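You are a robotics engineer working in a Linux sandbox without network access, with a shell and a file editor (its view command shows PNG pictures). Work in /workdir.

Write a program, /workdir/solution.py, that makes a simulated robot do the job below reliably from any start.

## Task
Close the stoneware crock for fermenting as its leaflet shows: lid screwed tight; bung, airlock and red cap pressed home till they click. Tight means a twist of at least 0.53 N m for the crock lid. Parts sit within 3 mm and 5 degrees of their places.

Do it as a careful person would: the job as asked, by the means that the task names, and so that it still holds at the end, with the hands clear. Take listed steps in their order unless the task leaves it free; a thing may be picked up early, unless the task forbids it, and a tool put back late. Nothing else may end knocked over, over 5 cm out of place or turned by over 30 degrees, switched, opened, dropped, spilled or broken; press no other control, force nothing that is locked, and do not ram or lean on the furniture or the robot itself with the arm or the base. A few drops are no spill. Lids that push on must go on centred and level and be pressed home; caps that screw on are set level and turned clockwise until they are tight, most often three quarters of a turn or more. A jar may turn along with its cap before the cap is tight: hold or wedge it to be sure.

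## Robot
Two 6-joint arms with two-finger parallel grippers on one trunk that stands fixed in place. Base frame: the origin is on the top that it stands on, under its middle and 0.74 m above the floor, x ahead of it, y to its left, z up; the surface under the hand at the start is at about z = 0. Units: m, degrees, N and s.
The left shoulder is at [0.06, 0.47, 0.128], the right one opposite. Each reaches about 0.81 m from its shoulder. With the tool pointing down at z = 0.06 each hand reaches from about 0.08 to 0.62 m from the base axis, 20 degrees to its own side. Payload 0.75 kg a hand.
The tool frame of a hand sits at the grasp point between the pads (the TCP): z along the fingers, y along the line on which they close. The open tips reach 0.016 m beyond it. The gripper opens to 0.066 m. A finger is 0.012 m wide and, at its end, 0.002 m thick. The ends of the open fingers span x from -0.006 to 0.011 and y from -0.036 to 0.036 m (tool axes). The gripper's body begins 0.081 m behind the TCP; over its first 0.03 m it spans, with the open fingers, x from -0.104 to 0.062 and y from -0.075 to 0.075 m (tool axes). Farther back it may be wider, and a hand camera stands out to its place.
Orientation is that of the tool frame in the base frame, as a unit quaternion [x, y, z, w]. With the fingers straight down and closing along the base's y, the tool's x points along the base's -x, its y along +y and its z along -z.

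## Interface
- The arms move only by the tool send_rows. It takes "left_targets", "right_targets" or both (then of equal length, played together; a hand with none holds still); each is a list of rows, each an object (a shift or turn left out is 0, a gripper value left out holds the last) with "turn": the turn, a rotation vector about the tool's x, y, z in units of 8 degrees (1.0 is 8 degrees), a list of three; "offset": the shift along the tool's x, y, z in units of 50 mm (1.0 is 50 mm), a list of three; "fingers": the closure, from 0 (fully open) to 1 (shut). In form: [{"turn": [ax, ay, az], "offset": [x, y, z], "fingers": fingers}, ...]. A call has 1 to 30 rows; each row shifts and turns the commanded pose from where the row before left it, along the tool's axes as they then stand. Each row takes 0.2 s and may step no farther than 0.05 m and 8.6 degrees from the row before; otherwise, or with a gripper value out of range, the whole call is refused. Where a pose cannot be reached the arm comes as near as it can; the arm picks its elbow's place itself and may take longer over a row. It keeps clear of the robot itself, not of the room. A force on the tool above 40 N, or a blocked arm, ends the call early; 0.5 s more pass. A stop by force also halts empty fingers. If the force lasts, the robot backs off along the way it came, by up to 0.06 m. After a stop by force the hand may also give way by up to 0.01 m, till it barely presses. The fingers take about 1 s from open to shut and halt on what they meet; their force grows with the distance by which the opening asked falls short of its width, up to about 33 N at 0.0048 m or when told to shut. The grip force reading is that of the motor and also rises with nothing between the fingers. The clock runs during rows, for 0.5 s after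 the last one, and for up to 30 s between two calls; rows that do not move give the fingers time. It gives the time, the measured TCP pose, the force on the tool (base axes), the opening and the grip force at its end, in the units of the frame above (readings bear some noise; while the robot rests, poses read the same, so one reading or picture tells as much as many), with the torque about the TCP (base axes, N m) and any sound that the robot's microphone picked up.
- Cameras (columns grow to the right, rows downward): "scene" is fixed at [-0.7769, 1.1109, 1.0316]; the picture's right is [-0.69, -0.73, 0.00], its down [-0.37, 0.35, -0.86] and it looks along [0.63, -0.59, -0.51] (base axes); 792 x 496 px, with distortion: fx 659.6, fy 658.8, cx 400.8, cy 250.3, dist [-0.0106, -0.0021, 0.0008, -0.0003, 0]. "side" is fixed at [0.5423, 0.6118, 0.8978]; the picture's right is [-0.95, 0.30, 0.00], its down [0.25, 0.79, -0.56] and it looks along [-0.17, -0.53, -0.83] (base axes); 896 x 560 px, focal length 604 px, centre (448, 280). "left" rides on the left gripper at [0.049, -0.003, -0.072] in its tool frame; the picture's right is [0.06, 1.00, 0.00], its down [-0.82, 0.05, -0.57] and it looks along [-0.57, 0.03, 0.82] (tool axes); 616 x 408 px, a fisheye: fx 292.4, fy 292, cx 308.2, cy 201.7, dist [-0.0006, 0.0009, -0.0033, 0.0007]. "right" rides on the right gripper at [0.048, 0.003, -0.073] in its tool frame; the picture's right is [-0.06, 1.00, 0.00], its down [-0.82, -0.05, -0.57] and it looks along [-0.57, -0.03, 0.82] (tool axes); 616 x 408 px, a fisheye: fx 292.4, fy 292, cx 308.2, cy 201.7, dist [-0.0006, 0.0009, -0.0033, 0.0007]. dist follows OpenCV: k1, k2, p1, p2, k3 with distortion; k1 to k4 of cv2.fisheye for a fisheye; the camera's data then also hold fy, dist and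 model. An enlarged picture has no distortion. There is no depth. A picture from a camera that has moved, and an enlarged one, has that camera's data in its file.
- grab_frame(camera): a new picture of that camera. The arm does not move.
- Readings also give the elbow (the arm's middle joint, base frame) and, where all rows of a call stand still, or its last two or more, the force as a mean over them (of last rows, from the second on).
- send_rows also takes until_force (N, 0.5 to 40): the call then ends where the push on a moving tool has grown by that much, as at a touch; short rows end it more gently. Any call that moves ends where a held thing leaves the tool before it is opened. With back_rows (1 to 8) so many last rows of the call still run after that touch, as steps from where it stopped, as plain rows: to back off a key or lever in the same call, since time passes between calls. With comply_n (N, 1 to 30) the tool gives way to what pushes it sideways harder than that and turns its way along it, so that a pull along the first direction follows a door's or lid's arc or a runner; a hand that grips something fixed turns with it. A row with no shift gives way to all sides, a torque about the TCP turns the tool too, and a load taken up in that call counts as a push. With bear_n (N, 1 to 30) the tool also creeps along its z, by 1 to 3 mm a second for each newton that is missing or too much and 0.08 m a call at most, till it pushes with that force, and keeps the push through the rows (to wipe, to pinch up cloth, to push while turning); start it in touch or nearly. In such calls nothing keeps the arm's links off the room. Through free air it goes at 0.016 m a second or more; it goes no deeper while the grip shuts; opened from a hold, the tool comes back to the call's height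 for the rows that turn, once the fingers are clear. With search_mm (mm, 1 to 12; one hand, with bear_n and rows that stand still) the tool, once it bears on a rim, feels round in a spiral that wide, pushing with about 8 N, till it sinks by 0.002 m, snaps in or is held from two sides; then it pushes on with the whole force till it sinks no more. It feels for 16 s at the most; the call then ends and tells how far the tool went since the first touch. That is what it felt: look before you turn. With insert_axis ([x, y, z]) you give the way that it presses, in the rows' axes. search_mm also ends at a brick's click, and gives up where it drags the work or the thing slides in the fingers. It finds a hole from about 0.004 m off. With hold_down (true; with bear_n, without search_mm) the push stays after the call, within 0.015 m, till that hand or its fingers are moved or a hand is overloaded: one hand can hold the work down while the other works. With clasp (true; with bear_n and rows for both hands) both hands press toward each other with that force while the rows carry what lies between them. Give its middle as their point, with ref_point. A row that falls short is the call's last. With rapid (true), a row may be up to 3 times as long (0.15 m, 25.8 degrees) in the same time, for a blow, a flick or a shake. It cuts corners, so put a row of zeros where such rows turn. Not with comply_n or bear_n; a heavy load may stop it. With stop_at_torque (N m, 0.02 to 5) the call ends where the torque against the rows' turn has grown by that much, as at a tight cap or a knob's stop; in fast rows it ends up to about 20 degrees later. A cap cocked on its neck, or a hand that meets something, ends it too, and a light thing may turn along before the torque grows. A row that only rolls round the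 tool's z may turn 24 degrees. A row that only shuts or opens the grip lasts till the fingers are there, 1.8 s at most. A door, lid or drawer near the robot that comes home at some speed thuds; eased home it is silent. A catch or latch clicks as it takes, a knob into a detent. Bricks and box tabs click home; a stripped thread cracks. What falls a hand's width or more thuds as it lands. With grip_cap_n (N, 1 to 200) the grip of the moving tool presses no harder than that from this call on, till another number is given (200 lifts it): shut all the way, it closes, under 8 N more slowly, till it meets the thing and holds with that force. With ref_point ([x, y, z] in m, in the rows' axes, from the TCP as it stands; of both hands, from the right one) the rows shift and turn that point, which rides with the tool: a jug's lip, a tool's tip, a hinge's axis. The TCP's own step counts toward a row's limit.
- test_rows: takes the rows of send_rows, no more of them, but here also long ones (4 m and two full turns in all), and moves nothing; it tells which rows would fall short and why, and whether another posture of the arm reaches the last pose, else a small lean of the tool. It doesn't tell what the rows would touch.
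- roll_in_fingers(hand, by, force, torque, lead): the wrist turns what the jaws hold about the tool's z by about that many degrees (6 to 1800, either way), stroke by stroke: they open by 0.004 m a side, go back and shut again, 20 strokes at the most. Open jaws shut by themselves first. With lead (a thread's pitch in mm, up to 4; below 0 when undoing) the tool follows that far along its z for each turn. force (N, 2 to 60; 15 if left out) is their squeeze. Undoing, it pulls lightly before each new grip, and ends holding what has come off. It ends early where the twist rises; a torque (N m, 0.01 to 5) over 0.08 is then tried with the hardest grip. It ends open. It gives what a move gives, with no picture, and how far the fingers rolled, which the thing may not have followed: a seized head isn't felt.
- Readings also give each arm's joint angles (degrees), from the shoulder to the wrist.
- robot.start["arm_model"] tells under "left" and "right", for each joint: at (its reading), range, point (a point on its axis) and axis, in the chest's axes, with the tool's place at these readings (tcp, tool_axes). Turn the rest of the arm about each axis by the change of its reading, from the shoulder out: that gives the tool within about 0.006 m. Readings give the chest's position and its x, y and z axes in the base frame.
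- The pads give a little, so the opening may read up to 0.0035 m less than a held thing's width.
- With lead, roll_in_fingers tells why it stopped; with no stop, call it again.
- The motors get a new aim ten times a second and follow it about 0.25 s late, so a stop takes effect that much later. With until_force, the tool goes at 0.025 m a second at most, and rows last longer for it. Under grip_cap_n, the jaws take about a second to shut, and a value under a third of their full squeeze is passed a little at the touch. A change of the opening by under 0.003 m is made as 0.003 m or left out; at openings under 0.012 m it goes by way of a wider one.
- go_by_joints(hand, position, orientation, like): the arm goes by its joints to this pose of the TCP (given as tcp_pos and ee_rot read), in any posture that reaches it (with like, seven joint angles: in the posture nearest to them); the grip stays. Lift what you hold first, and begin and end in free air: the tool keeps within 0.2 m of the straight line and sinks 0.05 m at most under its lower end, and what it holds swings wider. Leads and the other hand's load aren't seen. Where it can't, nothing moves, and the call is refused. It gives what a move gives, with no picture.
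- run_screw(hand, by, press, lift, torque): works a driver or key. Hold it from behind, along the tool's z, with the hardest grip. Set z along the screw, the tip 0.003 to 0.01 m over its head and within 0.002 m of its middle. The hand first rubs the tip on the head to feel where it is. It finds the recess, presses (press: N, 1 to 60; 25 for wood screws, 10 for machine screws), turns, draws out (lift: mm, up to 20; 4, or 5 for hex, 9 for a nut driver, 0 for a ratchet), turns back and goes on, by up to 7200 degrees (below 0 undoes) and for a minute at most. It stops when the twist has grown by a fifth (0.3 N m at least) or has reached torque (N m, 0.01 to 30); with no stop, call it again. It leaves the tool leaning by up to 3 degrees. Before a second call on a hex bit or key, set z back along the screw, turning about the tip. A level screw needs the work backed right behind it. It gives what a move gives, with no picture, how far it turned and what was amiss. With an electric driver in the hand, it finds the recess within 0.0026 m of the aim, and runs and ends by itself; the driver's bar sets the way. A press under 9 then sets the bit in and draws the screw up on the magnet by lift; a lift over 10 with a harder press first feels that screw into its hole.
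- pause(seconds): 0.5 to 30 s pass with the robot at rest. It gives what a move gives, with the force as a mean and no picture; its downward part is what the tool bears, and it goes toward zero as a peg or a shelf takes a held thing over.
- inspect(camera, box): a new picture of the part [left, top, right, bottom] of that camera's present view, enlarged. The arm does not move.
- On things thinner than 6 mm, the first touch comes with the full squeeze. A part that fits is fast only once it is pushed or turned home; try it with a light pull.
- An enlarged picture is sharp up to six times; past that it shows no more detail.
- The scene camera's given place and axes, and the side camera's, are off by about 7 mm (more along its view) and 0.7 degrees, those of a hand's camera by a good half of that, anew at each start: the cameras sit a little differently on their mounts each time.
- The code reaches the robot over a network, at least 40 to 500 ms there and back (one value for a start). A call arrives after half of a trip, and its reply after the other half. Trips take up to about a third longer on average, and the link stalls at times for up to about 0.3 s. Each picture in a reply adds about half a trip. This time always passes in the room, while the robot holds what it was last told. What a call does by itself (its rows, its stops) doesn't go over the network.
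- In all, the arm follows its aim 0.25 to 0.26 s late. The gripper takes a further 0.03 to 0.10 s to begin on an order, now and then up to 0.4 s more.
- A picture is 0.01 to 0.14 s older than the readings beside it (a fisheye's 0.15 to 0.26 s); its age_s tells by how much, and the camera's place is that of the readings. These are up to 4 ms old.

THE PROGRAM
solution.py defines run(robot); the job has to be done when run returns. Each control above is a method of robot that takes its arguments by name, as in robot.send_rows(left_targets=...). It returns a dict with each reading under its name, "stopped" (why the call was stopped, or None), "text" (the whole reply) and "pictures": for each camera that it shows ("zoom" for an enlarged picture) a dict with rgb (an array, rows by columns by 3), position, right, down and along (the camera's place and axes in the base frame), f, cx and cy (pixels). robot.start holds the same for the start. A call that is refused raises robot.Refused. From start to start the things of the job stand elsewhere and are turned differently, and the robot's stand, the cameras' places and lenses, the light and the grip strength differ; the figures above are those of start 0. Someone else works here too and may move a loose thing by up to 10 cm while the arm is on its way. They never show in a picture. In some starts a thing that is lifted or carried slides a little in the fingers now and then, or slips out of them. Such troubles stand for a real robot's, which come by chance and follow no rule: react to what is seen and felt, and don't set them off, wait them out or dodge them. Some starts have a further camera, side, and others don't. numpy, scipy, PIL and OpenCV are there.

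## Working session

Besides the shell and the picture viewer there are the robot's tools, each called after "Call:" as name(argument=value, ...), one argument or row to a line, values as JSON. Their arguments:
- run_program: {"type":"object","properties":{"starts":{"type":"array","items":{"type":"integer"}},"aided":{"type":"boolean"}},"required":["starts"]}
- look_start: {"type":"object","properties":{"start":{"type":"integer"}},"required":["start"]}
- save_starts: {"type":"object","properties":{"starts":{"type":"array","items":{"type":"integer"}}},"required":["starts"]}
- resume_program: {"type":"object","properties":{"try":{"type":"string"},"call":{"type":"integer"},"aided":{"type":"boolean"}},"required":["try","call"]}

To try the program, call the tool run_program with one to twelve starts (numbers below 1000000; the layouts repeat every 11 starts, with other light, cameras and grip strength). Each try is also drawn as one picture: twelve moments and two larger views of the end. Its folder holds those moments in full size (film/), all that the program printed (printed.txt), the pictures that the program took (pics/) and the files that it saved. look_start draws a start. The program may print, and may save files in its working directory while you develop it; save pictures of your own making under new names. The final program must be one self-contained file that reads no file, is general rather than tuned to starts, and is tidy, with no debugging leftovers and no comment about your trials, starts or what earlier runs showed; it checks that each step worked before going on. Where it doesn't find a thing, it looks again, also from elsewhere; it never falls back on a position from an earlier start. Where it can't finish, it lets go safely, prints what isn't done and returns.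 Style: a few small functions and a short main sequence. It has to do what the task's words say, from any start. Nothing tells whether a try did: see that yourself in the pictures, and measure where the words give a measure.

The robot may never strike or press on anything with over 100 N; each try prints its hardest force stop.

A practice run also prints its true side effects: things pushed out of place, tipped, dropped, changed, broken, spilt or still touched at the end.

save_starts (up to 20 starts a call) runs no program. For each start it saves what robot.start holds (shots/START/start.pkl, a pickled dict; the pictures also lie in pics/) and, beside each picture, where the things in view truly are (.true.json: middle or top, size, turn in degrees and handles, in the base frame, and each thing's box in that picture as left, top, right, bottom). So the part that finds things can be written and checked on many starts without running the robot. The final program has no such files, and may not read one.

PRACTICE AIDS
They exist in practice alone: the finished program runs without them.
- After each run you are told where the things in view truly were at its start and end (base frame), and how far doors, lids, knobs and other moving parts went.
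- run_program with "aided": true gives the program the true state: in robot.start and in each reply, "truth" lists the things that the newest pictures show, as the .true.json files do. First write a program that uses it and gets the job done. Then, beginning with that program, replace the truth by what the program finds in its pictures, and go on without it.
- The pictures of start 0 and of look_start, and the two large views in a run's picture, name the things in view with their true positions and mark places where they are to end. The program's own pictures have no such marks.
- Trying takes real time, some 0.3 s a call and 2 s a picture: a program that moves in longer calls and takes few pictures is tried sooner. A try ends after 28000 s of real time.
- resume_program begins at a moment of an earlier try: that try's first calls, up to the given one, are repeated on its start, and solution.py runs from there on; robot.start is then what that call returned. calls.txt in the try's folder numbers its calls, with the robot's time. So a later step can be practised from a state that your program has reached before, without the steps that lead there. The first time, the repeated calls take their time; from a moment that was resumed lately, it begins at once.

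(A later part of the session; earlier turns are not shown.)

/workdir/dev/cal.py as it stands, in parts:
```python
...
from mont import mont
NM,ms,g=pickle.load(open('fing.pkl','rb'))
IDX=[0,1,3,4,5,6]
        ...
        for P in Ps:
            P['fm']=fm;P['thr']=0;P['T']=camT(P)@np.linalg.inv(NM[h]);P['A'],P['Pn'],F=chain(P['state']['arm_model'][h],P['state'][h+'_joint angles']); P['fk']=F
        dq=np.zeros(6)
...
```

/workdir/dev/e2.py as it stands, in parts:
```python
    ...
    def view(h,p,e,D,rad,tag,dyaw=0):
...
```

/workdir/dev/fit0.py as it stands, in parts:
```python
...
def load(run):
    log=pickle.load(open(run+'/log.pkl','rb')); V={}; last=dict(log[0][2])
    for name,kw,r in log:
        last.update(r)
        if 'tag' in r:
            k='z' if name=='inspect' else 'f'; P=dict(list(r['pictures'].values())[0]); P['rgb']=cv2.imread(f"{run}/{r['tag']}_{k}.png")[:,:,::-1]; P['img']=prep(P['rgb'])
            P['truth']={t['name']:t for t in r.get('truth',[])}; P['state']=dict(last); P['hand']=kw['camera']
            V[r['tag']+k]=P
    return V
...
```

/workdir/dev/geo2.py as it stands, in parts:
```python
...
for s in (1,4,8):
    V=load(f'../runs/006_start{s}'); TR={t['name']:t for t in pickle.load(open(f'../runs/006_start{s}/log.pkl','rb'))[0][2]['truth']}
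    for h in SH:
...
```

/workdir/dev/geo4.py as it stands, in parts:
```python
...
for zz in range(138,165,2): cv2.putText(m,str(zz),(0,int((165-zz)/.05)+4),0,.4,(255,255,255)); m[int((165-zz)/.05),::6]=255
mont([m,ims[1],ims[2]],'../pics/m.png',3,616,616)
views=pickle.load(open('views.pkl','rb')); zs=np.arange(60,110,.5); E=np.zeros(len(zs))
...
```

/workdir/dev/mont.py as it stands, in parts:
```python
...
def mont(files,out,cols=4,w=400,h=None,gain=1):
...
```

View /workdir/pics/m.png

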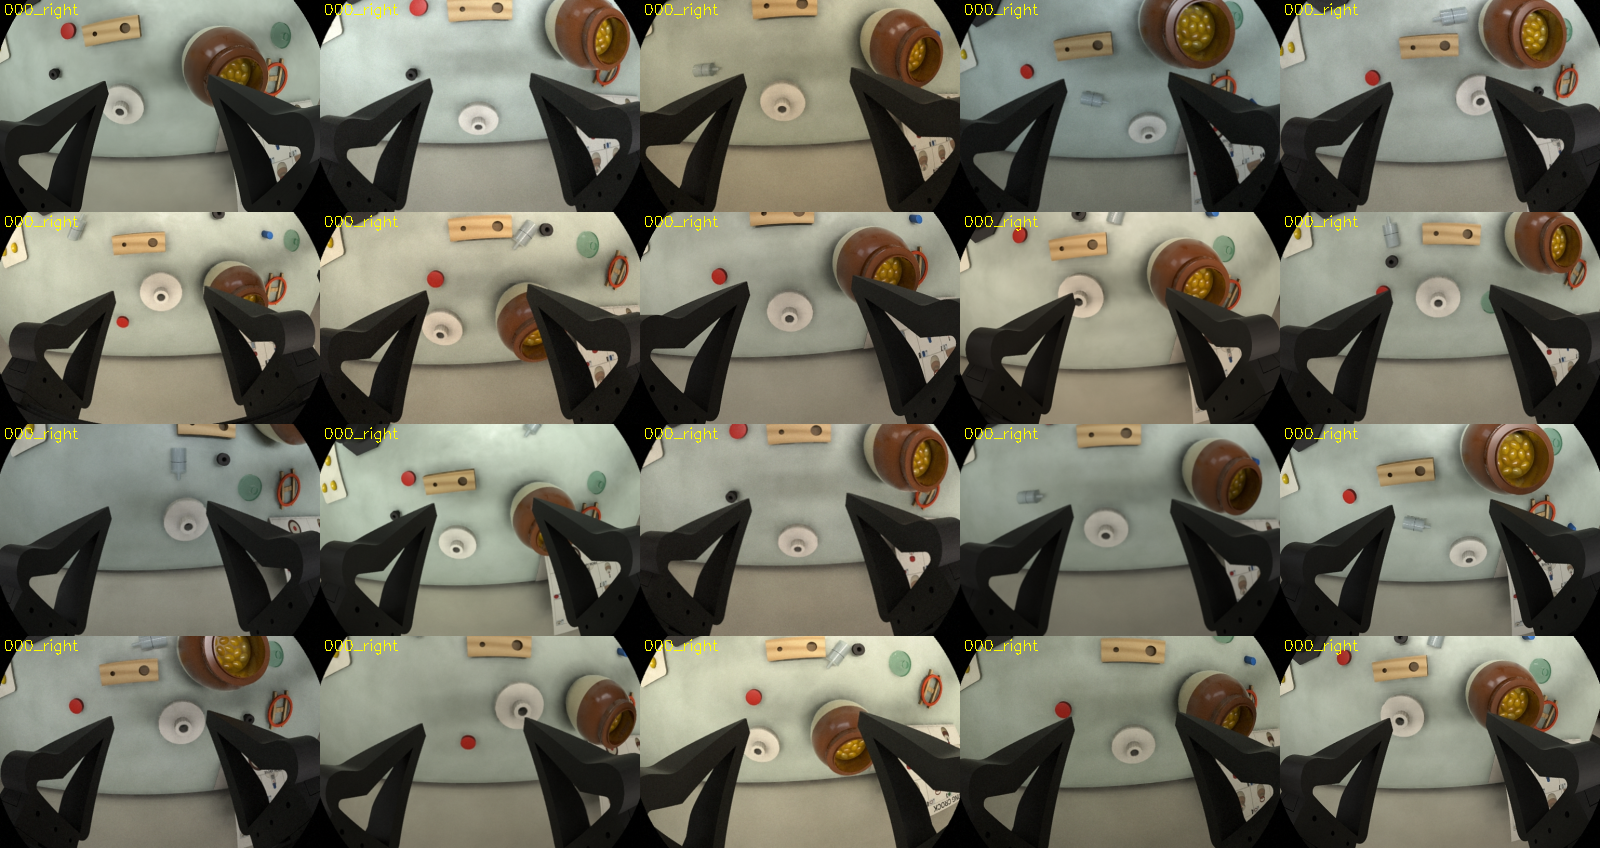

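```bash
mkdir -p /workdir/src; cd /workdir/src; cat > a_head.py <<'E'
"""Closes a fermenting crock: weight, seal, lid, bung, airlock, float and cap, in the leaflet's order.

Every part is a solid of revolution. Its outline is fitted in the hand cameras' pictures, and one
Kalman filter learns from these fits where the parts are and how far the arms are off their readings.
"""
from collections import namedtuple

import cv2
import numpy as np
from numpy.linalg import inv, norm, solve
from scipy.spatial.transform import Rotation

MM, DEG = 1e-3, np.pi / 180
RANDOM = np.random.default_rng(0)
OTHER = {'left': 'right', 'right': 'left'}
SIDE = {'left': 1, 'right': -1}

# Profile: (radius, height) in mm, anticlockwise. Edges: the corners of it that show as circles.
# Colour: log red/green, log blue/green and log brightness against the table, each with its spread.
Shape = namedtuple('Shape', 'profile edges colour spread')
SHAPES = {
    'crock': Shape([(0, 0), (56.4, 0), (66, 15), (73, 30), (77, 45), (79.2, 60), (80, 75), (79.2, 92), (77.5, 103),
                    (73.2, 115), (67.5, 125), (59.6, 135), (54, 141), (54, 157), (42.5, 157), (42.5, 161.5),
                    (41, 161.5), (41, 100), (0, 100)], [7, 13, 16], (.7, -.6, -.9), (.4, .4, .7)),
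    'weight': Shape([(0, 0), (37, 0), (37, 11), (35.3, 14), (10.9, 14), (10.9, 33), (0, 33)],
                    [1, 2], (-.2, -.05, -.3), (.1, .1, .3)),
    'seal': Shape([(44, 0), (53, 0), (53, 5.5), (44, 5.5), (44, 0)], [0, 1, 2, 3], (1.1, -.6, -.6), (.4, .4, .5)),
    'lid': Shape([(0, 0), (59.8, 0), (59.8, 16), (58.3, 20), (19.8, 20), (19.8, 44), (11.7, 44), (10.5, 42.5),
                  (10.5, 20), (0, 20)], [1, 3, 5, 7], (.1, .05, 0), (.08, .1, .3)),
    'bung': Shape([(0, 0), (8.5, 0), (10, 4.9), (10, 13.6), (14.55, 13.6), (14.55, 25.3), (6.2, 25.3), (4.6, 23.3),
                   (4.6, 1), (0, 1)], [1, 4, 5], (.1, 0, -1.9), (.3, .3, .6)),
    'airlock': Shape([(0, 0), (3.1, 0), (4.3, 2.9), (4.3, 19.1), (17.3, 19.1), (17.3, 43.4), (17.3, 74), (0, 74)],
                     [4, 5, 6], (0, .05, -.1), (.1, .1, .3)),
    'float': Shape([(0, 0), (11.35, 0), (11.35, 30), (0, 30)], [1, 2], (-.7, .6, -.7), (.4, .3, .6)),
    'cap': Shape([(0, 0), (20.8, 0), (20.8, 12), (0, 12)], [1, 2], (1.4, -.1, -.9), (.5, .3, .6)),
}
PROFILE = {name: np.array(shape.profile) * MM for name, shape in SHAPES.items()}
GLASSY = ('weight', 'airlock')

# A finger in the tool frame, in mm, with y counted from its pad: cross-sections (z, x0, x1, y0, y1)
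# that hold it, and the straight edges that a hand's own camera sees against the table.
FINGER = np.array([(15.3, -1.4, 8.3, 0, 1.6), (-14, -11.8, 14.2, 2.8, 14.4), (-45, -23, 28, 6, 32),
                   (-62, -28, 28, 8, 34)]) * MM
FINGER_EDGES = np.array([((8.3, 0, 15.25), (-1.4, -.1, 14.9)), ((-1.4, -.1, 14.9), (-11.8, 2.8, -14)),
                         ((8.3, 1.6, 15.25), (14.2, 14.4, -14))]) * MM


# ---------------------------------------------------------------- frames and arm kinematics

def pose(R=np.eye(3), p=(0, 0, 0)):
    R, p = np.asarray(R), np.asarray(p)
    T = np.zeros(np.broadcast_shapes(R.shape[:-2], p.shape[:-1]) + (4, 4))
    T[..., :3, :3], T[..., :3, 3], T[..., 3, 3] = R, p, 1
    return T


def shift(x=0., y=0., z=0.):
    return pose(p=np.stack(np.broadcast_arrays(x, y, z), -1))


def spin(axis, angle):
    T, i, j = shift(0. * np.asarray(angle)), (axis + 1) % 3, (axis + 2) % 3
    T[..., i, i] = T[..., j, j] = np.cos(angle)
    T[..., j, i], T[..., i, j] = np.sin(angle), -np.sin(angle)
    return T


def step(v):
    """The transform for a shift and a rotation vector."""
    return pose(Rotation.from_rotvec(v[..., 3:]).as_matrix(), v[..., :3])


def between(A, B):
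    """The step that leads from A to B, in A's axes."""
    D = inv(A) @ B
    return np.concatenate([D[..., :3, 3], Rotation.from_matrix(D[..., :3, :3]).as_rotvec()], -1)


def carry(T, X):
    return X @ np.swapaxes(T[..., :3, :3], -1, -2) + T[..., None, :3, 3]


def unit(v):
    return v / (norm(v, axis=-1, keepdims=True) + 1e-12)


UPPER_ARM, FOREARM, WRIST, ELBOW_SET = .3059, .3, .1997, 11.3 * DEG
JOINT_RANGE = np.array([(-150, -60, 33, -168, 17, -168), (150, 66, 165, 168, 120, 168)]) * DEG


def shoulder(hand):
    return shift(.06, .47 * SIDE[hand], .128)


def links(hand, q):
    """The frames of elbow and tool for joint angles q (swing, lean, bend, roll, pitch, twist)."""
    q = np.moveaxis(q, -1, 0)
    upper = shoulder(hand) @ spin(2, q[0]) @ spin(1, q[1] + ELBOW_SET)
    elbow = upper @ shift(z=UPPER_ARM) @ spin(1, q[2] - ELBOW_SET)
    return elbow, elbow @ shift(z=FOREARM) @ spin(2, q[3]) @ spin(1, q[4]) @ spin(2, q[5]) @ shift(z=WRIST)


def joints(hand, T):
    """The joint angles for tool pose T; out of reach the elbow comes out straight."""
    w = (T @ shift(z=-WRIST) - shoulder(hand))[..., :3, 3]
    far = norm(w, axis=-1)
    bend = np.arccos(np.clip((far ** 2 - UPPER_ARM ** 2 - FOREARM ** 2) / (2 * UPPER_ARM * FOREARM), -1, 1))
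    lean = np.arccos(w[..., 2] / far) - np.arctan2(FOREARM * np.sin(bend), UPPER_ARM + FOREARM * np.cos(bend))
    swing = np.arctan2(w[..., 1], w[..., 0])
    W = spin(1, -lean - bend) @ spin(2, -swing) @ T
    return np.stack([swing, lean - ELBOW_SET, bend + ELBOW_SET, np.arctan2(W[..., 1, 2], W[..., 0, 2]),
                     np.arccos(np.clip(W[..., 2, 2], -1, 1)), np.arctan2(W[..., 2, 1], -W[..., 2, 0])], -1)


def joint_room(q):
    return np.minimum(q - JOINT_RANGE[0], JOINT_RANGE[1] - q).min(-1)


def pointing(yaw, tilt):
    """The tool pointing down, its camera on the side opposite to yaw, then tilted towards yaw."""
    return spin(2, yaw) @ spin(1, np.pi - tilt)
E
cat > b_belief.py <<'E'


# ---------------------------------------------------------------- what is known

def spread(mm, degrees):
    return np.r_[np.broadcast_to(mm, 3) * MM, np.broadcast_to(degrees, 3) * DEG]


ARM_ERRORS = {'joints': np.array([1.2, .6, .6, 3, 1.5, 2]) * DEG, 'base': spread(4, .4),
              'flex': spread(1, .25), 'mount': spread(3.5, .4)}


class Belief:
    """Kalman filter over blocks of six unknowns: the errors of each arm and the pose of each part."""

    def __init__(self, start):
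        names = [(hand, error) for hand in SIDE for error in ARM_ERRORS] + list(SHAPES)
        self.block = {name: slice(6 * i, 6 * i + 6) for i, name in enumerate(names)}
        self.x, self.P = np.zeros(6 * len(names)), np.zeros((6 * len(names),) * 2)
        self.reading, self.opening, self.parent, self.anchor = {}, {}, {}, {}
        self.read(start)
        self.mount = {hand: inv(self.reading[hand]) @ camera_pose(start['pictures'][hand]) for hand in SIDE}
        self.flexed_at = {hand: joints(hand, self.reading[hand]) for hand in SIDE}
        for hand in SIDE:
            for error, sigma in ARM_ERRORS.items():
                self.doubt((hand, error), sigma)

    def read(self, reply):
        for hand in SIDE:
            if hand + '_tcp_pos' in reply:
                turn = Rotation.from_quat(reply[hand + '_ee_rot']).as_matrix()
                self.reading[hand] = pose(turn, reply[hand + '_tcp_pos'])
                self.opening[hand] = reply[hand + '_opening']

    def doubt(self, name, sigma, keep=1.):
        b = self.block[name]
        self.x[b] *= keep
        self.P[b] *= keep
        self.P[:, b] *= keep
        self.P[b, b] += np.diag(sigma ** 2)

    def age(self, hand):
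        """What the arm bends by is forgotten as its posture changes."""
        q = joints(hand, self.reading[hand])
        keep = .99 * np.exp(-(norm(q - self.flexed_at[hand]) / (30 * DEG)) ** 2)
        self.doubt((hand, 'flex'), ARM_ERRORS['flex'] * np.sqrt(1 - keep ** 2), keep)
        self.flexed_at[hand] = q

    def put(self, name, T, parent, sigma):
        """From now on the part at T rides with parent: a hand, the crock or None for the table."""
        self.parent[name], self.anchor[name] = parent, inv(self.frame(parent)) @ T
        self.doubt(name, sigma, keep=0.)

    def frame(self, name, x=None):
        x = self.x if x is None else x
        if name is None:
            return np.eye(4)
        if name in SHAPES:
            return self.frame(self.parent[name], x) @ self.anchor[name] @ step(x[self.block[name]])
        offsets, base, flex = (x[self.block[name, error]] for error in ('joints', 'base', 'flex'))
        q = joints(name, self.reading[name])
        read, true = links(name, np.array([q, q + offsets]))[1]
        return shoulder(name) @ step(base) @ inv(shoulder(name)) @ true @ inv(read) @ self.reading[name] @ step(flex)

    def camera(self, hand, x=None):
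        x = self.x if x is None else x
        return self.frame(hand, x) @ self.mount[hand] @ step(x[self.block[hand, 'mount']])

    def blocks_under(self, name):
        if name in SHAPES:
            return [name] + self.blocks_under(self.parent[name])
        return [(name, error) for error in ARM_ERRORS] if name else []

    def seen_from(self, hand, name):
        """The pose of a part or hand in a camera's frame, and its Jacobian by the unknowns."""
        M, J = inv(self.camera(hand)) @ self.frame(name), np.zeros((6, len(self.x)))
        for block in set(self.blocks_under(hand) + self.blocks_under(name)):
            for i in np.arange(len(self.x))[self.block[block]]:
                x = self.x + 1e-5 * (np.arange(len(self.x)) == i)
                J[:, i] = between(M, inv(self.camera(hand, x)) @ self.frame(name, x)) / 1e-5
        return M, J

    def learn(self, J, H, g, floor):
        """Takes in a fit with information H and gradient g, trusting it no further than floor."""
        gain = self.P @ J.T @ inv(np.eye(6) + H @ (J @ self.P @ J.T + floor))
        self.x += gain @ g
        self.P -= gain @ H @ J @ self.P
        self.P = (self.P + self.P.T) / 2
E
cat > c_vision.py <<'E'


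# ---------------------------------------------------------------- pictures

def camera_pose(picture):
    axes = np.array([picture['right'], picture['down'], picture['along']]).T
    return pose(Rotation.from_matrix(axes).as_matrix(), picture['position'])


class View:
    """One picture of a hand's camera, fisheye or enlarged."""

    def __init__(self, hand, picture):
        self.hand, self.picture, self.rgb = hand, picture, picture['rgb'].astype(np.float32)
        self.tone = cv2.GaussianBlur(np.sqrt(self.rgb + 2), (0, 0), .8)
        gx, gy = (cv2.Sobel(self.tone, cv2.CV_32F, *d) / 8 for d in ((1, 0), (0, 1)))
        grain = np.dstack([(gx * gx - gy * gy).sum(2), (2 * gx * gy).sum(2)])
        strength = norm(grain, axis=2, keepdims=True)
        self.noise = max(.025, float(np.sqrt(np.median(strength))))
        self.grain = grain / (strength + (3 * self.noise) ** 2)
        self.free = np.zeros(self.rgb.shape[:2], np.uint8)
        self.free[3:-3, 3:-3] = 1

    def project(self, X):
        p, r = self.picture, np.hypot(X[..., 0], X[..., 1]) + 1e-12
        if p.get('model') == 'fisheye':
            angle = np.arctan2(r, X[..., 2])
            scale = angle * np.polyval([*p['dist'][::-1], 1], np.minimum(angle, 1.3) ** 2) / r
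        else:
            scale = 1 / np.maximum(X[..., 2], 1e-3)
        return X[..., :2] * scale[..., None] * [p['f'], p.get('fy', p['f'])] + [p['cx'], p['cy']]

    def trace(self, M, X, tangent):
        """The pixels of outline points and the outline's normals there."""
        uv = self.project(carry(M, X))
        return uv, unit(self.project(carry(M, X + 1e-4 * tangent)) - uv)[..., ::-1] * [1, -1]

    def cover(self, X):
        """Leaves out what lies behind the hull of these points."""
        if X[:, 2].max() > 0:
            uv = self.project(X[X[:, 2] > 0]).clip(-3000, 3000)
            hull = cv2.convexHull(np.round(uv).astype(np.int32))
            cv2.fillConvexPoly(self.free, hull, 0)
            cv2.polylines(self.free, [hull], True, 0, 5)


def lookup(image, uv):
    u, v = np.round(np.moveaxis(uv, -1, 0)).astype(int)
    return image[v.clip(0, image.shape[0] - 1), u.clip(0, image.shape[1] - 1)]


def outline(name, M, gap):
    """For poses M in a camera's frame: points on the part's outline, their tangents and normals, and which face it."""
    profile, M = PROFILE[name], M[..., None, :, :]
    run = np.diff(profile, axis=0)
    out = unit(run[:, ::-1] * [1, -1])
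    eye = -np.einsum('...ij,...i->...j', M[..., :3, :3], M[..., :3, 3])
    away, bearing = np.hypot(eye[..., 0], eye[..., 1]) + 1e-9, np.arctan2(eye[..., 1], eye[..., 0])
    pieces = []

    def add(r, z, angle, along, normal, shown):
        r, z, c, s, shown = np.broadcast_arrays(r, z, np.cos(bearing + angle), np.sin(bearing + angle), shown)
        pieces.append((np.stack([r * c, r * s, z], -1),
                       np.stack([along[0] * c - along[2] * s, along[0] * s + along[2] * c, along[1] + 0 * c], -1),
                       np.stack([normal[0] * c, normal[0] * s, normal[1] + 0 * c], -1), shown[..., None]))

    for i in SHAPES[name].edges:
        r, z = profile[i]
        angle = np.linspace(0, 2 * np.pi, max(8, int(2 * np.pi * r / gap)), endpoint=False)
        facing = [n[0] * (away * np.cos(angle) - r) + n[1] * (eye[..., 2] - z) > 0 for n in (out[i - 1], out[i])]
        add(r, z, angle, (0, 0, 1), out[i - 1] + out[i], facing[0] | facing[1] | (name == 'airlock'))
    for (r, z), (dr, dz), normal in zip(profile, run, out):
        if dz > gap / 3:
            count = int(np.ceil(np.hypot(dr, dz) / gap))
            u, grazing = (np.arange(count) + .5) / count, (r + dr * (eye[..., 2] - z) / dz) / away
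            for side in (1, -1):
                add(r + u * dr, z + u * dz, side * np.arccos(grazing.clip(-1, 1)), unit(np.array([dr, dz, 0])),
                    normal, abs(grazing) < 1)
    X, tangent, normal, shown = (np.concatenate(column, -2) for column in zip(*pieces))
    return X, tangent, normal, shown[..., 0]


def hides(name, M, X):
    """Which points X of the camera's frame lie behind the part at M."""
    X, eye = carry(inv(M), X), inv(M)[:3, 3]
    ray, hit = eye - X, np.zeros(len(X), bool)
    for (r0, z0), (r1, z1) in zip(PROFILE[name], PROFILE[name][1:]):
        if z0 == z1:
            t = (z0 - X[:, 2]) / (ray[:, 2] + 1e-12)
            r = norm(X[:, :2] + t[:, None] * ray[:, :2], axis=1)
            hit |= (t > 0) & (t < 1) & ((r - r0) * (r - r1) <= 0)
            continue
        slope = (r1 - r0) / (z1 - z0)
        cone = lambda p, lead: np.c_[p[:, :2], 1j * (lead + slope * p[:, 2])]
        at, by = cone(X, r0 - slope * z0), cone(ray, 0)
        a, b, c = ((u * v).sum(1).real for u, v in ((by, by), (at, by), (at, at)))
        for side in (1, -1):
            t = (side * np.sqrt(np.maximum(b * b - a * c, 0)) - b) / (a + 1e-15)
            z = X[:, 2] + t * ray[:, 2]
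            hit |= (b * b > a * c) & (t > 0) & (t < 1) & ((z - z0) * (z - z1) <= 0)
    return hit


def likeness(view, M, X, tangent, shown, blur):
    """How well the picture's edges run along an outline, for each of the poses M."""
    uv, n = view.trace(M, X, tangent)
    grain = lookup(cv2.GaussianBlur(view.grain * view.free[..., None], (0, 0), blur), uv)
    along = grain[..., 0] * (n[..., 0] ** 2 - n[..., 1] ** 2) + grain[..., 1] * 2 * n[..., 0] * n[..., 1]
    return (along * shown).sum(-1) / np.maximum(shown.sum(-1), 1)


def scatter(S, count):
    return RANDOM.multivariate_normal(np.zeros(6), S, count, check_valid='ignore')


def rough_fit(view, M, S, X, tangent):
    """The step from M, within the covariance S, that lays the outline best on the picture's edges."""
    few = RANDOM.permutation(len(X))[:70]
    X, tangent = X[few], tangent[few]
    uv, size = view.project(carry(M, X)), 1.5
    blur = np.sqrt(np.mean((view.project(carry(M @ step(scatter(S, 50)), X)) - uv) ** 2))
    best, weight = np.zeros((1, 6)), inv(S + 1e-10 * np.eye(6))
    while blur * size > 1:
        tries = np.r_[best, best[RANDOM.integers(len(best), size=1200)] + size * scatter(S, 1200)]
        score = likeness(view, M @ step(tries), X, tangent, np.ones(len(X)), np.clip(blur * size / 8, .7, 5))
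        score *= np.exp(-np.einsum('ni,ij,nj->n', tries, weight, tries) / 150)
        best, size = tries[np.argsort(-score)[:20]], size / 2.5
    return best[0]


def nearest_edges(view, uv, n, reach):
    """How far along its normal each point has an edge, and how clear that edge is (0 to 1)."""
    s = np.arange(-reach - 1.5, reach + 1.6, .5)
    strips = [((uv + k * n[:, ::-1] * [1, -1])[:, None] + s[:, None] * n[:, None]).astype(np.float32)
              for k in (-1.5, 0, 1.5)]
    tone = np.mean([cv2.remap(view.tone, strip, None, cv2.INTER_LINEAR) for strip in strips], 0)
    slope = norm(tone[:, 2:] - tone[:, :-2], axis=2)
    before, at, after, s = slope[:, :-2], slope[:, 1:-1], slope[:, 2:], s[2:-2]
    peak = at * ((at >= before) & (at >= after))
    j = np.arange(len(uv)), (np.sqrt(peak) * np.exp(-(s / reach) ** 2)).argmax(1)
    fine = np.clip((before[j] - after[j]) / (before[j] - 2 * at[j] + after[j] - 1e-9), -1, 1) / 4
    return s[j[1]] + fine, peak[j] ** 2 / (peak[j] ** 2 + (3 * view.noise) ** 2)


def fine_fit(view, M, S, delta, points):
    """Refines the step from M on the edges. Gives it with its information, gradient and share of matched points."""
    for reach in (4, 3, 2, 2, 1.5, 1.5):
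        X, tangent = points(M @ step(delta))
        if len(X) < 12:
            return delta, np.zeros((6, 6)), np.zeros(6), 0.
        uv, n = view.trace(M @ step(delta), X, tangent)
        off, clear = nearest_edges(view, uv, n, reach)
        A = ((view.project(carry(M @ step(delta + 1e-5 * np.eye(6)), X)) - uv) * n).sum(-1).T / 1e-5
        wanted = off + A @ delta
        for _ in range(4):
            weight = clear / (1 + ((wanted - A @ delta) / (reach / 3)) ** 2)
            H, g = A.T @ (A * weight[:, None]), A.T @ (wanted * weight)
            delta = S @ solve(np.eye(6) + H @ S, g)
    return delta, H, g, np.mean(clear * (abs(wanted - A @ delta) < 1))


def finger_corners(opening, side):
    return np.array([[(x, side * (y + opening / 2), z) for x in (x0, x1) for y in (y0, y1)]
                     for z, x0, x1, y0, y1 in FINGER])


def cover_fingers(belief, view):
    for hand in SIDE:
        M = inv(belief.camera(view.hand)) @ belief.frame(hand)
        for side in (1, -1):
            corners = finger_corners(belief.opening[hand], side)
            rims = np.linspace(corners, corners[:, [1, 3, 0, 2]], 4, axis=1)
            slices = np.concatenate([np.linspace(a, b, 3) for a, b in zip(rims, rims[1:])]).reshape(-1, 16, 3)
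            for a, b in zip(slices, slices[1:]):
                view.cover(carry(M, np.r_[a, b]))


def fit_mount(belief, view):
    """Learns from the open fingers in a hand's own picture how its camera sits."""
    a, b = FINGER_EDGES[:, 0], FINGER_EDGES[:, 1]
    X = np.linspace(a, b, 18)[2:-2].reshape(-1, 3) + [0, belief.opening[view.hand] / 2, 0]
    X, tangent = (np.r_[v, v * [1, -1, 1]] for v in (X, np.tile(unit(b - a), (14, 1))))
    M, J = belief.seen_from(view.hand, view.hand)
    S = J @ belief.P @ J.T
    _, H, g, share = fine_fit(view, M, S, rough_fit(view, M, S, X, tangent), lambda _: (X, tangent))
    if share > .6:
        belief.learn(J, H, g, np.diag(spread(.15, .05) ** 2))
    return share > .6


def visible_outline(belief, view, name, M):
    gap = max(5 * norm(M[:3, 3]) / view.picture['f'], PROFILE[name].max() / 60)
    X, tangent, normal, shown = outline(name, M, gap)
    skin = carry(M, X + .3 * MM * normal)
    shown &= lookup(view.free, view.project(skin)) > 0
    for other in belief.parent:
        if other not in GLASSY and shown.any():
            at = M if other == name else inv(belief.camera(view.hand)) @ belief.frame(other)
            shown[shown] = ~hides(other, at, skin[shown])
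    return X[shown], tangent[shown]


def fit_part(belief, view, name):
    """Fits a part near where it is believed to be. True if it is there, False if not, None if it can't be seen."""
    M = inv(belief.camera(view.hand)) @ belief.frame(name)
    X, tangent = visible_outline(belief, view, name, M)
    if len(X) < 20:
        return None
    M, J = belief.seen_from(view.hand, name)
    S = J @ belief.P @ J.T
    delta, H, g, share = fine_fit(view, M, S, rough_fit(view, M, S, X, tangent),
                                  lambda at: visible_outline(belief, view, name, at))
    found = share > .5
    if found:
        sight, size = unit(inv(M)[:3, 3]), PROFILE[name].max()
        pixel = norm(M[:3, 3]) / view.picture['f']
        floor = np.diag(np.r_[[(.1 * MM + .2 * pixel) ** 2] * 3, [((.15 * MM + .3 * pixel) / size) ** 2] * 3])
        floor[:3, :3] += np.outer(sight, sight) * (norm(M[:3, 3]) * (.05 * MM + .2 * pixel) / size) ** 2
        belief.learn(J, H / 2, g / 2, floor)
    view.note = (name, share, len(X), M @ step(delta))
    return found
E
cat > /workdir/dev/dbg.py <<'E'
TRUE={'crock':'stoneware crock','weight':'glass weight','seal':'rubber seal','lid':'crock lid','bung':'rubber bung','airlock':'airlock','float':'airlock float','cap':'airlock cap'}
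def true_pose(tr,name):
    t=tr[TRUE[name]]; c=np.array(t['centre']); h=PROFILE[name][:,1].max()
    if abs(t.get('tilt',0) or 0)>45: return shift(*c)@spin(2,t['yaw']*DEG)@spin(1,np.pi/2)@shift(z=-h/2)
    if c[2]<.1: c[2]=h/2+(.012 if name=='seal' else 0)
    return shift(*c)@shift(z=-h/2)
def overlay(belief,view,names=None,gain=1.25):
    im=(255*np.clip(view.rgb[:,:,::-1]/255*gain,0,1)**.75).astype(np.uint8).copy()
    im[cv2.morphologyEx(view.free,cv2.MORPH_GRADIENT,np.ones((2,2),np.uint8))>0]=(255,200,0)
    for name in names or belief.parent:
        M=inv(belief.camera(view.hand))@belief.frame(name); X,_=visible_outline(belief,view,name,M)
        for p in view.project(carry(M,X)): cv2.circle(im,tuple(int(v) for v in np.round(p*16)),13,(255,0,255),-1,cv2.LINE_AA,4)
    return im
E
cat > /workdir/dev/core.py <<'E'
import glob,sys,pickle,time,json
sys.path.insert(0,'/workdir/dev')
for f in sorted(glob.glob('/workdir/src/[a-h]_*.py'))+['/workdir/dev/dbg.py']: exec(compile(open(f).read(),f,'exec'))
from mont import mont
np.set_printoptions(suppress=True,linewidth=170,precision=2)
E
cat > /workdir/dev/t1.py <<'E'
from core import *
s=sys.argv[1]; run=f'../runs/006_start{s}'
log=pickle.load(open(run+'/log.pkl','rb')); st=log[0][2]
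B=Belief(st); tr={t['name']:t for t in st['truth']}
for h in SIDE:
    q=joints(h,B.reading[h]); print(np.degrees(q),st[h+'_joint angles'],between(links(h,q)[1],B.reading[h]))
    P=dict(st['pictures'][h]); P['rgb']=cv2.imread(f'{run}/pics/000_{h}.png')[:,:,::-1]; print(fit_mount(B,View(h,P)),B.x[B.block[h,'mount']]/spread(1,1))
print(pickle.load(open('fing.pkl','rb'))[1][int(s),'left'])
for n in SHAPES:
    T=true_pose(tr,n); T[:2,3]+=RANDOM.normal(size=2)*.008
    B.put(n,T,None,spread((.3,10,10),(8,.2,0)) if n=='airlock' else spread((10,10,.5),(.1,.1,0)))
ims=[]
for name,kw,r in log:
    B.read(r)
    if 'cal' in r.get('tag',''):
        h=kw['camera']; P=dict(r['pictures'][h]); P['rgb']=cv2.imread(f"{run}/{r['tag']}_f.png")[:,:,::-1]
        t=time.time(); v=View(h,P); B.age(h); cover_fingers(B,v); out=''
        for n in SHAPES:
            ok=fit_part(B,v,n)
            if ok is not None: out+=f" {n}:{v.note[1]:.2f}/{v.note[2]}"
        print(r['tag'],f'{time.time()-t:.1f}s n{v.noise:.3f}',out,B.x[B.block[h,'flex']]/spread(1,1)); ims.append(overlay(B,v))
for n in SHAPES: print(n,(B.frame(n)-true_pose(tr,n))[:3,3]*1000)
for h in SIDE: print(h,[B.x[B.block[h,e]]/(spread(1,1) if e!='joints' else DEG) for e in ARM_ERRORS])
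mont([ims[i] for i in (0,5,23,30)],'../pics/m.png',2,616,408)
E
cd ../dev; python3 t1.py 1
```

```text
[-51.56  17.77  56.51  -0.   106.46 -51.45] [51.5, 17.9, 0.0, 56.3, 0.0, 106.6, 51.4] [-0. -0. -0.  0. -0. -0.]
True [-1.28 -5.7  -2.18  0.05  0.08  0.09]
[ 49.5    3.08  76.6    0.04 100.81  49.51] [49.5, 3.1, 0.0, 76.5, 0.1, 100.9, 49.4] [ 0.  0.  0. -0. -0.  0.]
True [-0.31 -0.1   1.38 -0.08 -0.04 -0.14]
[ 5.07 -2.24  1.14 -0.05  0.34  0.09]
rightcal00 0.2s n0.110  crock:0.83/109 bung:0.86/26 [-0.01  0.03  0.08  0.   -0.03 -0.01]
rightcal01 0.3s n0.133  crock:0.78/139 seal:0.84/95 airlock:0.42/56 [-0.11  0.2   0.17  0.01  0.02 -0.03]
rightcal02 0.3s n0.117  crock:0.76/79 seal:0.76/86 lid:0.51/26 bung:0.87/22 airlock:0.60/66 [-0.02 -0.1   0.03  0.03 -0.08  0.07]
rightcal03 0.2s n0.128  crock:0.75/151 seal:0.65/30 bung:0.90/25 [-0.01  0.2  -0.33  0.01 -0.06 -0.02]
rightcal04 0.2s n0.131  crock:0.80/171 bung:0.82/26 [ 0.04  0.09 -0.    0.    0.03  0.02]
rightcal05 0.4s n0.121  crock:0.61/124 weight:0.65/48 seal:0.83/35 lid:0.71/85 airlock:0.45/79 cap:0.95/30 [ 0.24  0.11  0.21 -0.05  0.06  0.14]
rightcal06 0.3s n0.115  crock:0.82/165 lid:0.60/57 bung:0.82/26 airlock:0.57/87 cap:0.94/23 [-0.09  0.18  0.01 -0.04 -0.01 -0.  ]
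rightcal07 0.2s n0.111  crock:0.82/135 bung:0.87/29 airlock:0.54/87 cap:0.81/30 [-0.08 -0.03 -0.15 -0.05 -0.12  0.01]
rightcal08 0.3s n0.108  crock:0.75/69 seal:0.64/24 lid:0.66/69 airlock:0.54/71 cap:0.87/33 [-0.09 -0.26 -0.   -0.01 -0.01  0.03]
rightcal09 0.2s n0.119  crock:0.74/76 seal:0.72/54 bung:0.87/25 airlock:0.60/71 [ 0.26 -0.18 -0.1  -0.01  0.    0.04]
rightcal10 0.2s n0.113  crock:0.88/99 seal:0.69/40 bung:0.87/26 [-0.08 -0.01  0.16  0.03  0.   -0.03]
rightcal11 0.3s n0.114  crock:0.74/147 seal:0.73/34 bung:0.90/24 airlock:0.61/74 cap:0.95/31 [0.16 0.06 0.03 0.02 0.01 0.01]
rightcal12 0.2s n0.111  crock:0.78/110 lid:0.70/25 airlock:0.65/84 cap:0.96/32 [-0.06 -0.28 -0.19  0.01 -0.06  0.06]
rightcal13 0.3s n0.126  crock:0.75/145 seal:0.70/43 lid:0.75/42 bung:0.93/26 airlock:0.54/49 [-0.17 -0.16 -0.25  0.03 -0.07 -0.01]
rightcal14 0.2s n0.109  crock:0.73/80 seal:0.82/46 lid:0.64/47 bung:0.90/23 [-0.07  0.11  0.27 -0.05  0.03  0.01]
rightcal15 0.3s n0.109  crock:0.80/89 lid:0.64/52 bung:0.90/23 airlock:0.58/71 cap:0.87/32 [-0.37 -0.12 -0.02 -0.01 -0.12  0.02]
rightcal16 0.2s n0.129  crock:0.74/147 lid:0.58/45 bung:0.83/26 [-0.07 -0.16 -0.33  0.08  0.04  0.02]
rightcal17 0.3s n0.107  crock:0.78/106 lid:0.71/82 bung:0.91/25 cap:0.92/31 [ 0.24 -0.01  0.29 -0.01  0.08 -0.01]
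rightcal18 0.2s n0.130  crock:0.73/162 seal:0.69/42 lid:0.60/100 airlock:0.50/58 [ 0.27  0.2  -0.29 -0.   -0.01  0.01]
rightcal19 0.2s n0.131  crock:0.75/147 seal:0.77/79 lid:0.62/108 airlock:0.47/68 [ 0.3   0.05  0.12 -0.06  0.04  0.11]
rightcal20 0.3s n0.120  crock:0.84/111 seal:0.78/68 bung:0.89/22 airlock:0.39/71 cap:0.92/25 [-0.15  0.06  0.14  0.01 -0.02 -0.05]
rightcal21 0.3s n0.136  crock:0.69/144 seal:0.79/56 lid:0.60/44 bung:0.93/24 airlock:0.46/74 cap:0.96/21 [-0.13  0.14  0.15 -0.02  0.04  0.04]
leftcal00 0.4s n0.069  crock:0.84/71 weight:0.68/60 seal:0.94/138 lid:0.86/63 airlock:0.69/43 [-0.12 -0.26  0.22 -0.1  -0.02 -0.  ]
leftcal01 0.3s n0.084  crock:0.77/110 weight:0.74/59 seal:0.92/126 airlock:0.54/43 float:0.98/21 [-0.22  0.26  0.23 -0.03 -0.03 -0.07]
leftcal02 0.3s n0.068  crock:0.87/77 weight:0.84/59 seal:0.92/141 lid:0.85/72 airlock:0.66/26 [ 0.15  0.01  0.15 -0.03  0.03  0.  ]
leftcal03 0.3s n0.075  crock:0.79/80 weight:0.75/58 seal:0.91/126 lid:0.85/60 float:0.99/25 [-0.39  0.17  0.02 -0.01 -0.1  -0.17]
leftcal04 0.3s n0.064  crock:0.81/46 weight:0.86/64 seal:0.93/142 lid:0.86/71 [ 0.14  0.28 -0.01 -0.01 -0.04 -0.05]
leftcal05 0.3s n0.082  crock:0.77/83 weight:0.79/65 seal:0.90/144 airlock:0.62/46 float:0.99/26 [-0.29  0.29  0.45  0.06  0.08 -0.16]
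leftcal06 0.3s n0.075  crock:0.83/125 weight:0.85/63 seal:0.91/124 lid:0.85/69 airlock:0.67/33 [ 0.14  0.02  0.31 -0.04  0.08  0.07]
leftcal07 0.4s n0.082  crock:0.88/169 weight:0.89/41 lid:0.86/45 bung:0.90/20 airlock:0.65/51 float:0.99/26 cap:0.71/21 [ 0.01 -0.45 -0.    0.07  0.04 -0.  ]
leftcal08 0.3s n0.078  crock:0.83/146 seal:0.92/88 lid:0.80/81 bung:0.97/20 [ 0.48 -0.08 -0.3  -0.03  0.06 -0.06]
leftcal09 0.3s n0.081  crock:0.84/168 weight:0.85/41 seal:0.91/138 lid:0.82/72 airlock:0.62/41 [-0.31 -0.01 -0.18 -0.09 -0.1  -0.01]
leftcal10 0.3s n0.064  crock:0.78/22 weight:0.74/54 seal:0.90/129 lid:0.87/64 float:0.99/22 [-0.05 -0.14  0.2   0.04  0.05  0.  ]
leftcal11 0.3s n0.070  crock:0.83/118 weight:0.86/60 seal:0.86/71 lid:0.79/81 airlock:0.78/22 float:0.95/26 [ 0.24  0.14  0.11 -0.01  0.   -0.05]
leftcal12 0.3s n0.078  crock:0.83/165 weight:0.85/44 seal:0.93/139 lid:0.84/71 bung:0.85/20 airlock:0.62/55 [ 0.06 -0.21 -0.04 -0.04 -0.   -0.02]
leftcal13 0.3s n0.070  crock:0.82/87 weight:0.76/66 seal:0.89/154 lid:0.90/72 float:0.99/26 [ 0.01 -0.02 -0.01  0.07 -0.08 -0.02]
leftcal14 0.3s n0.082  crock:0.78/136 weight:0.67/50 seal:0.91/90 lid:0.88/55 airlock:0.61/43 float:0.99/24 [-0.45  0.4   0.11 -0.17  0.01  0.11]
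leftcal15 0.2s n0.074  crock:0.79/83 weight:0.78/49 seal:0.85/166 lid:0.82/74 [ 0.43 -0.19  0.23  0.11  0.03 -0.01]
leftcal16 0.3s n0.087  crock:0.77/172 seal:0.90/82 lid:0.81/77 bung:0.89/20 [ 0.57 -0.01 -0.18 -0.01  0.04 -0.1 ]
leftcal17 0.3s n0.081  crock:0.82/141 weight:0.80/66 seal:0.91/115 lid:0.83/74 float:0.99/26 cap:0.69/20 [-0.2   0.16  0.42  0.01  0.07  0.05]
leftcal18 0.3s n0.067  crock:0.85/86 weight:0.72/49 seal:0.92/135 lid:0.82/34 float:0.99/25 [-0.18 -0.08  0.02  0.14 -0.04 -0.01]
leftcal19 0.3s n0.062  crock:0.73/28 weight:0.75/64 seal:0.95/145 lid:0.83/50 float:0.92/29 [0.09 0.11 0.11 0.04 0.01 0.05]
leftcal20 0.3s n0.065  crock:0.83/44 weight:0.72/54 seal:0.88/123 lid:0.91/60 float:0.99/25 [-0.3  -0.09  0.    0.06 -0.07  0.05]
leftcal21 0.3s n0.070  crock:0.86/86 weight:0.74/65 seal:0.91/122 lid:0.86/69 float:0.90/29 [-0.08  0.31 -0.11 -0.02 -0.02 -0.13]
crock [ 4.35  0.46 -0.13]
weight [ 4.15 -0.45  0.21]
seal [3.38 0.11 0.09]
lid [ 1.86  0.7  -0.32]
bung [3.59 1.61 0.02]
airlock [4.29 0.59 0.12]
float [ 4.54  0.29 -0.08]
cap [ 4.21  1.23 -0.09]
left [array([-1.27,  0.28, -0.24,  4.16, -1.7 , -0.94]), array([-0.41, -3.64, -2.02,  0.28, -0.17, -0.14]), array([-0.08,  0.31, -0.11, -0.02, -0.02, -0.13]), array([-1.62, -5.81, -2.15, -0.02,  0.27,  0.1 ])]
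right [array([ 0.53,  0.47, -0.24, -0.92, -1.81, -0.52]), array([-1.97,  0.64, -0.31, -0.14, -0.14,  0.06]), array([ 0.05,  0.18,  0.13, -0.02,  0.03,  0.03]), array([-0.47, -0.17,  1.38, -0.13,  0.06, -0.13])]
```

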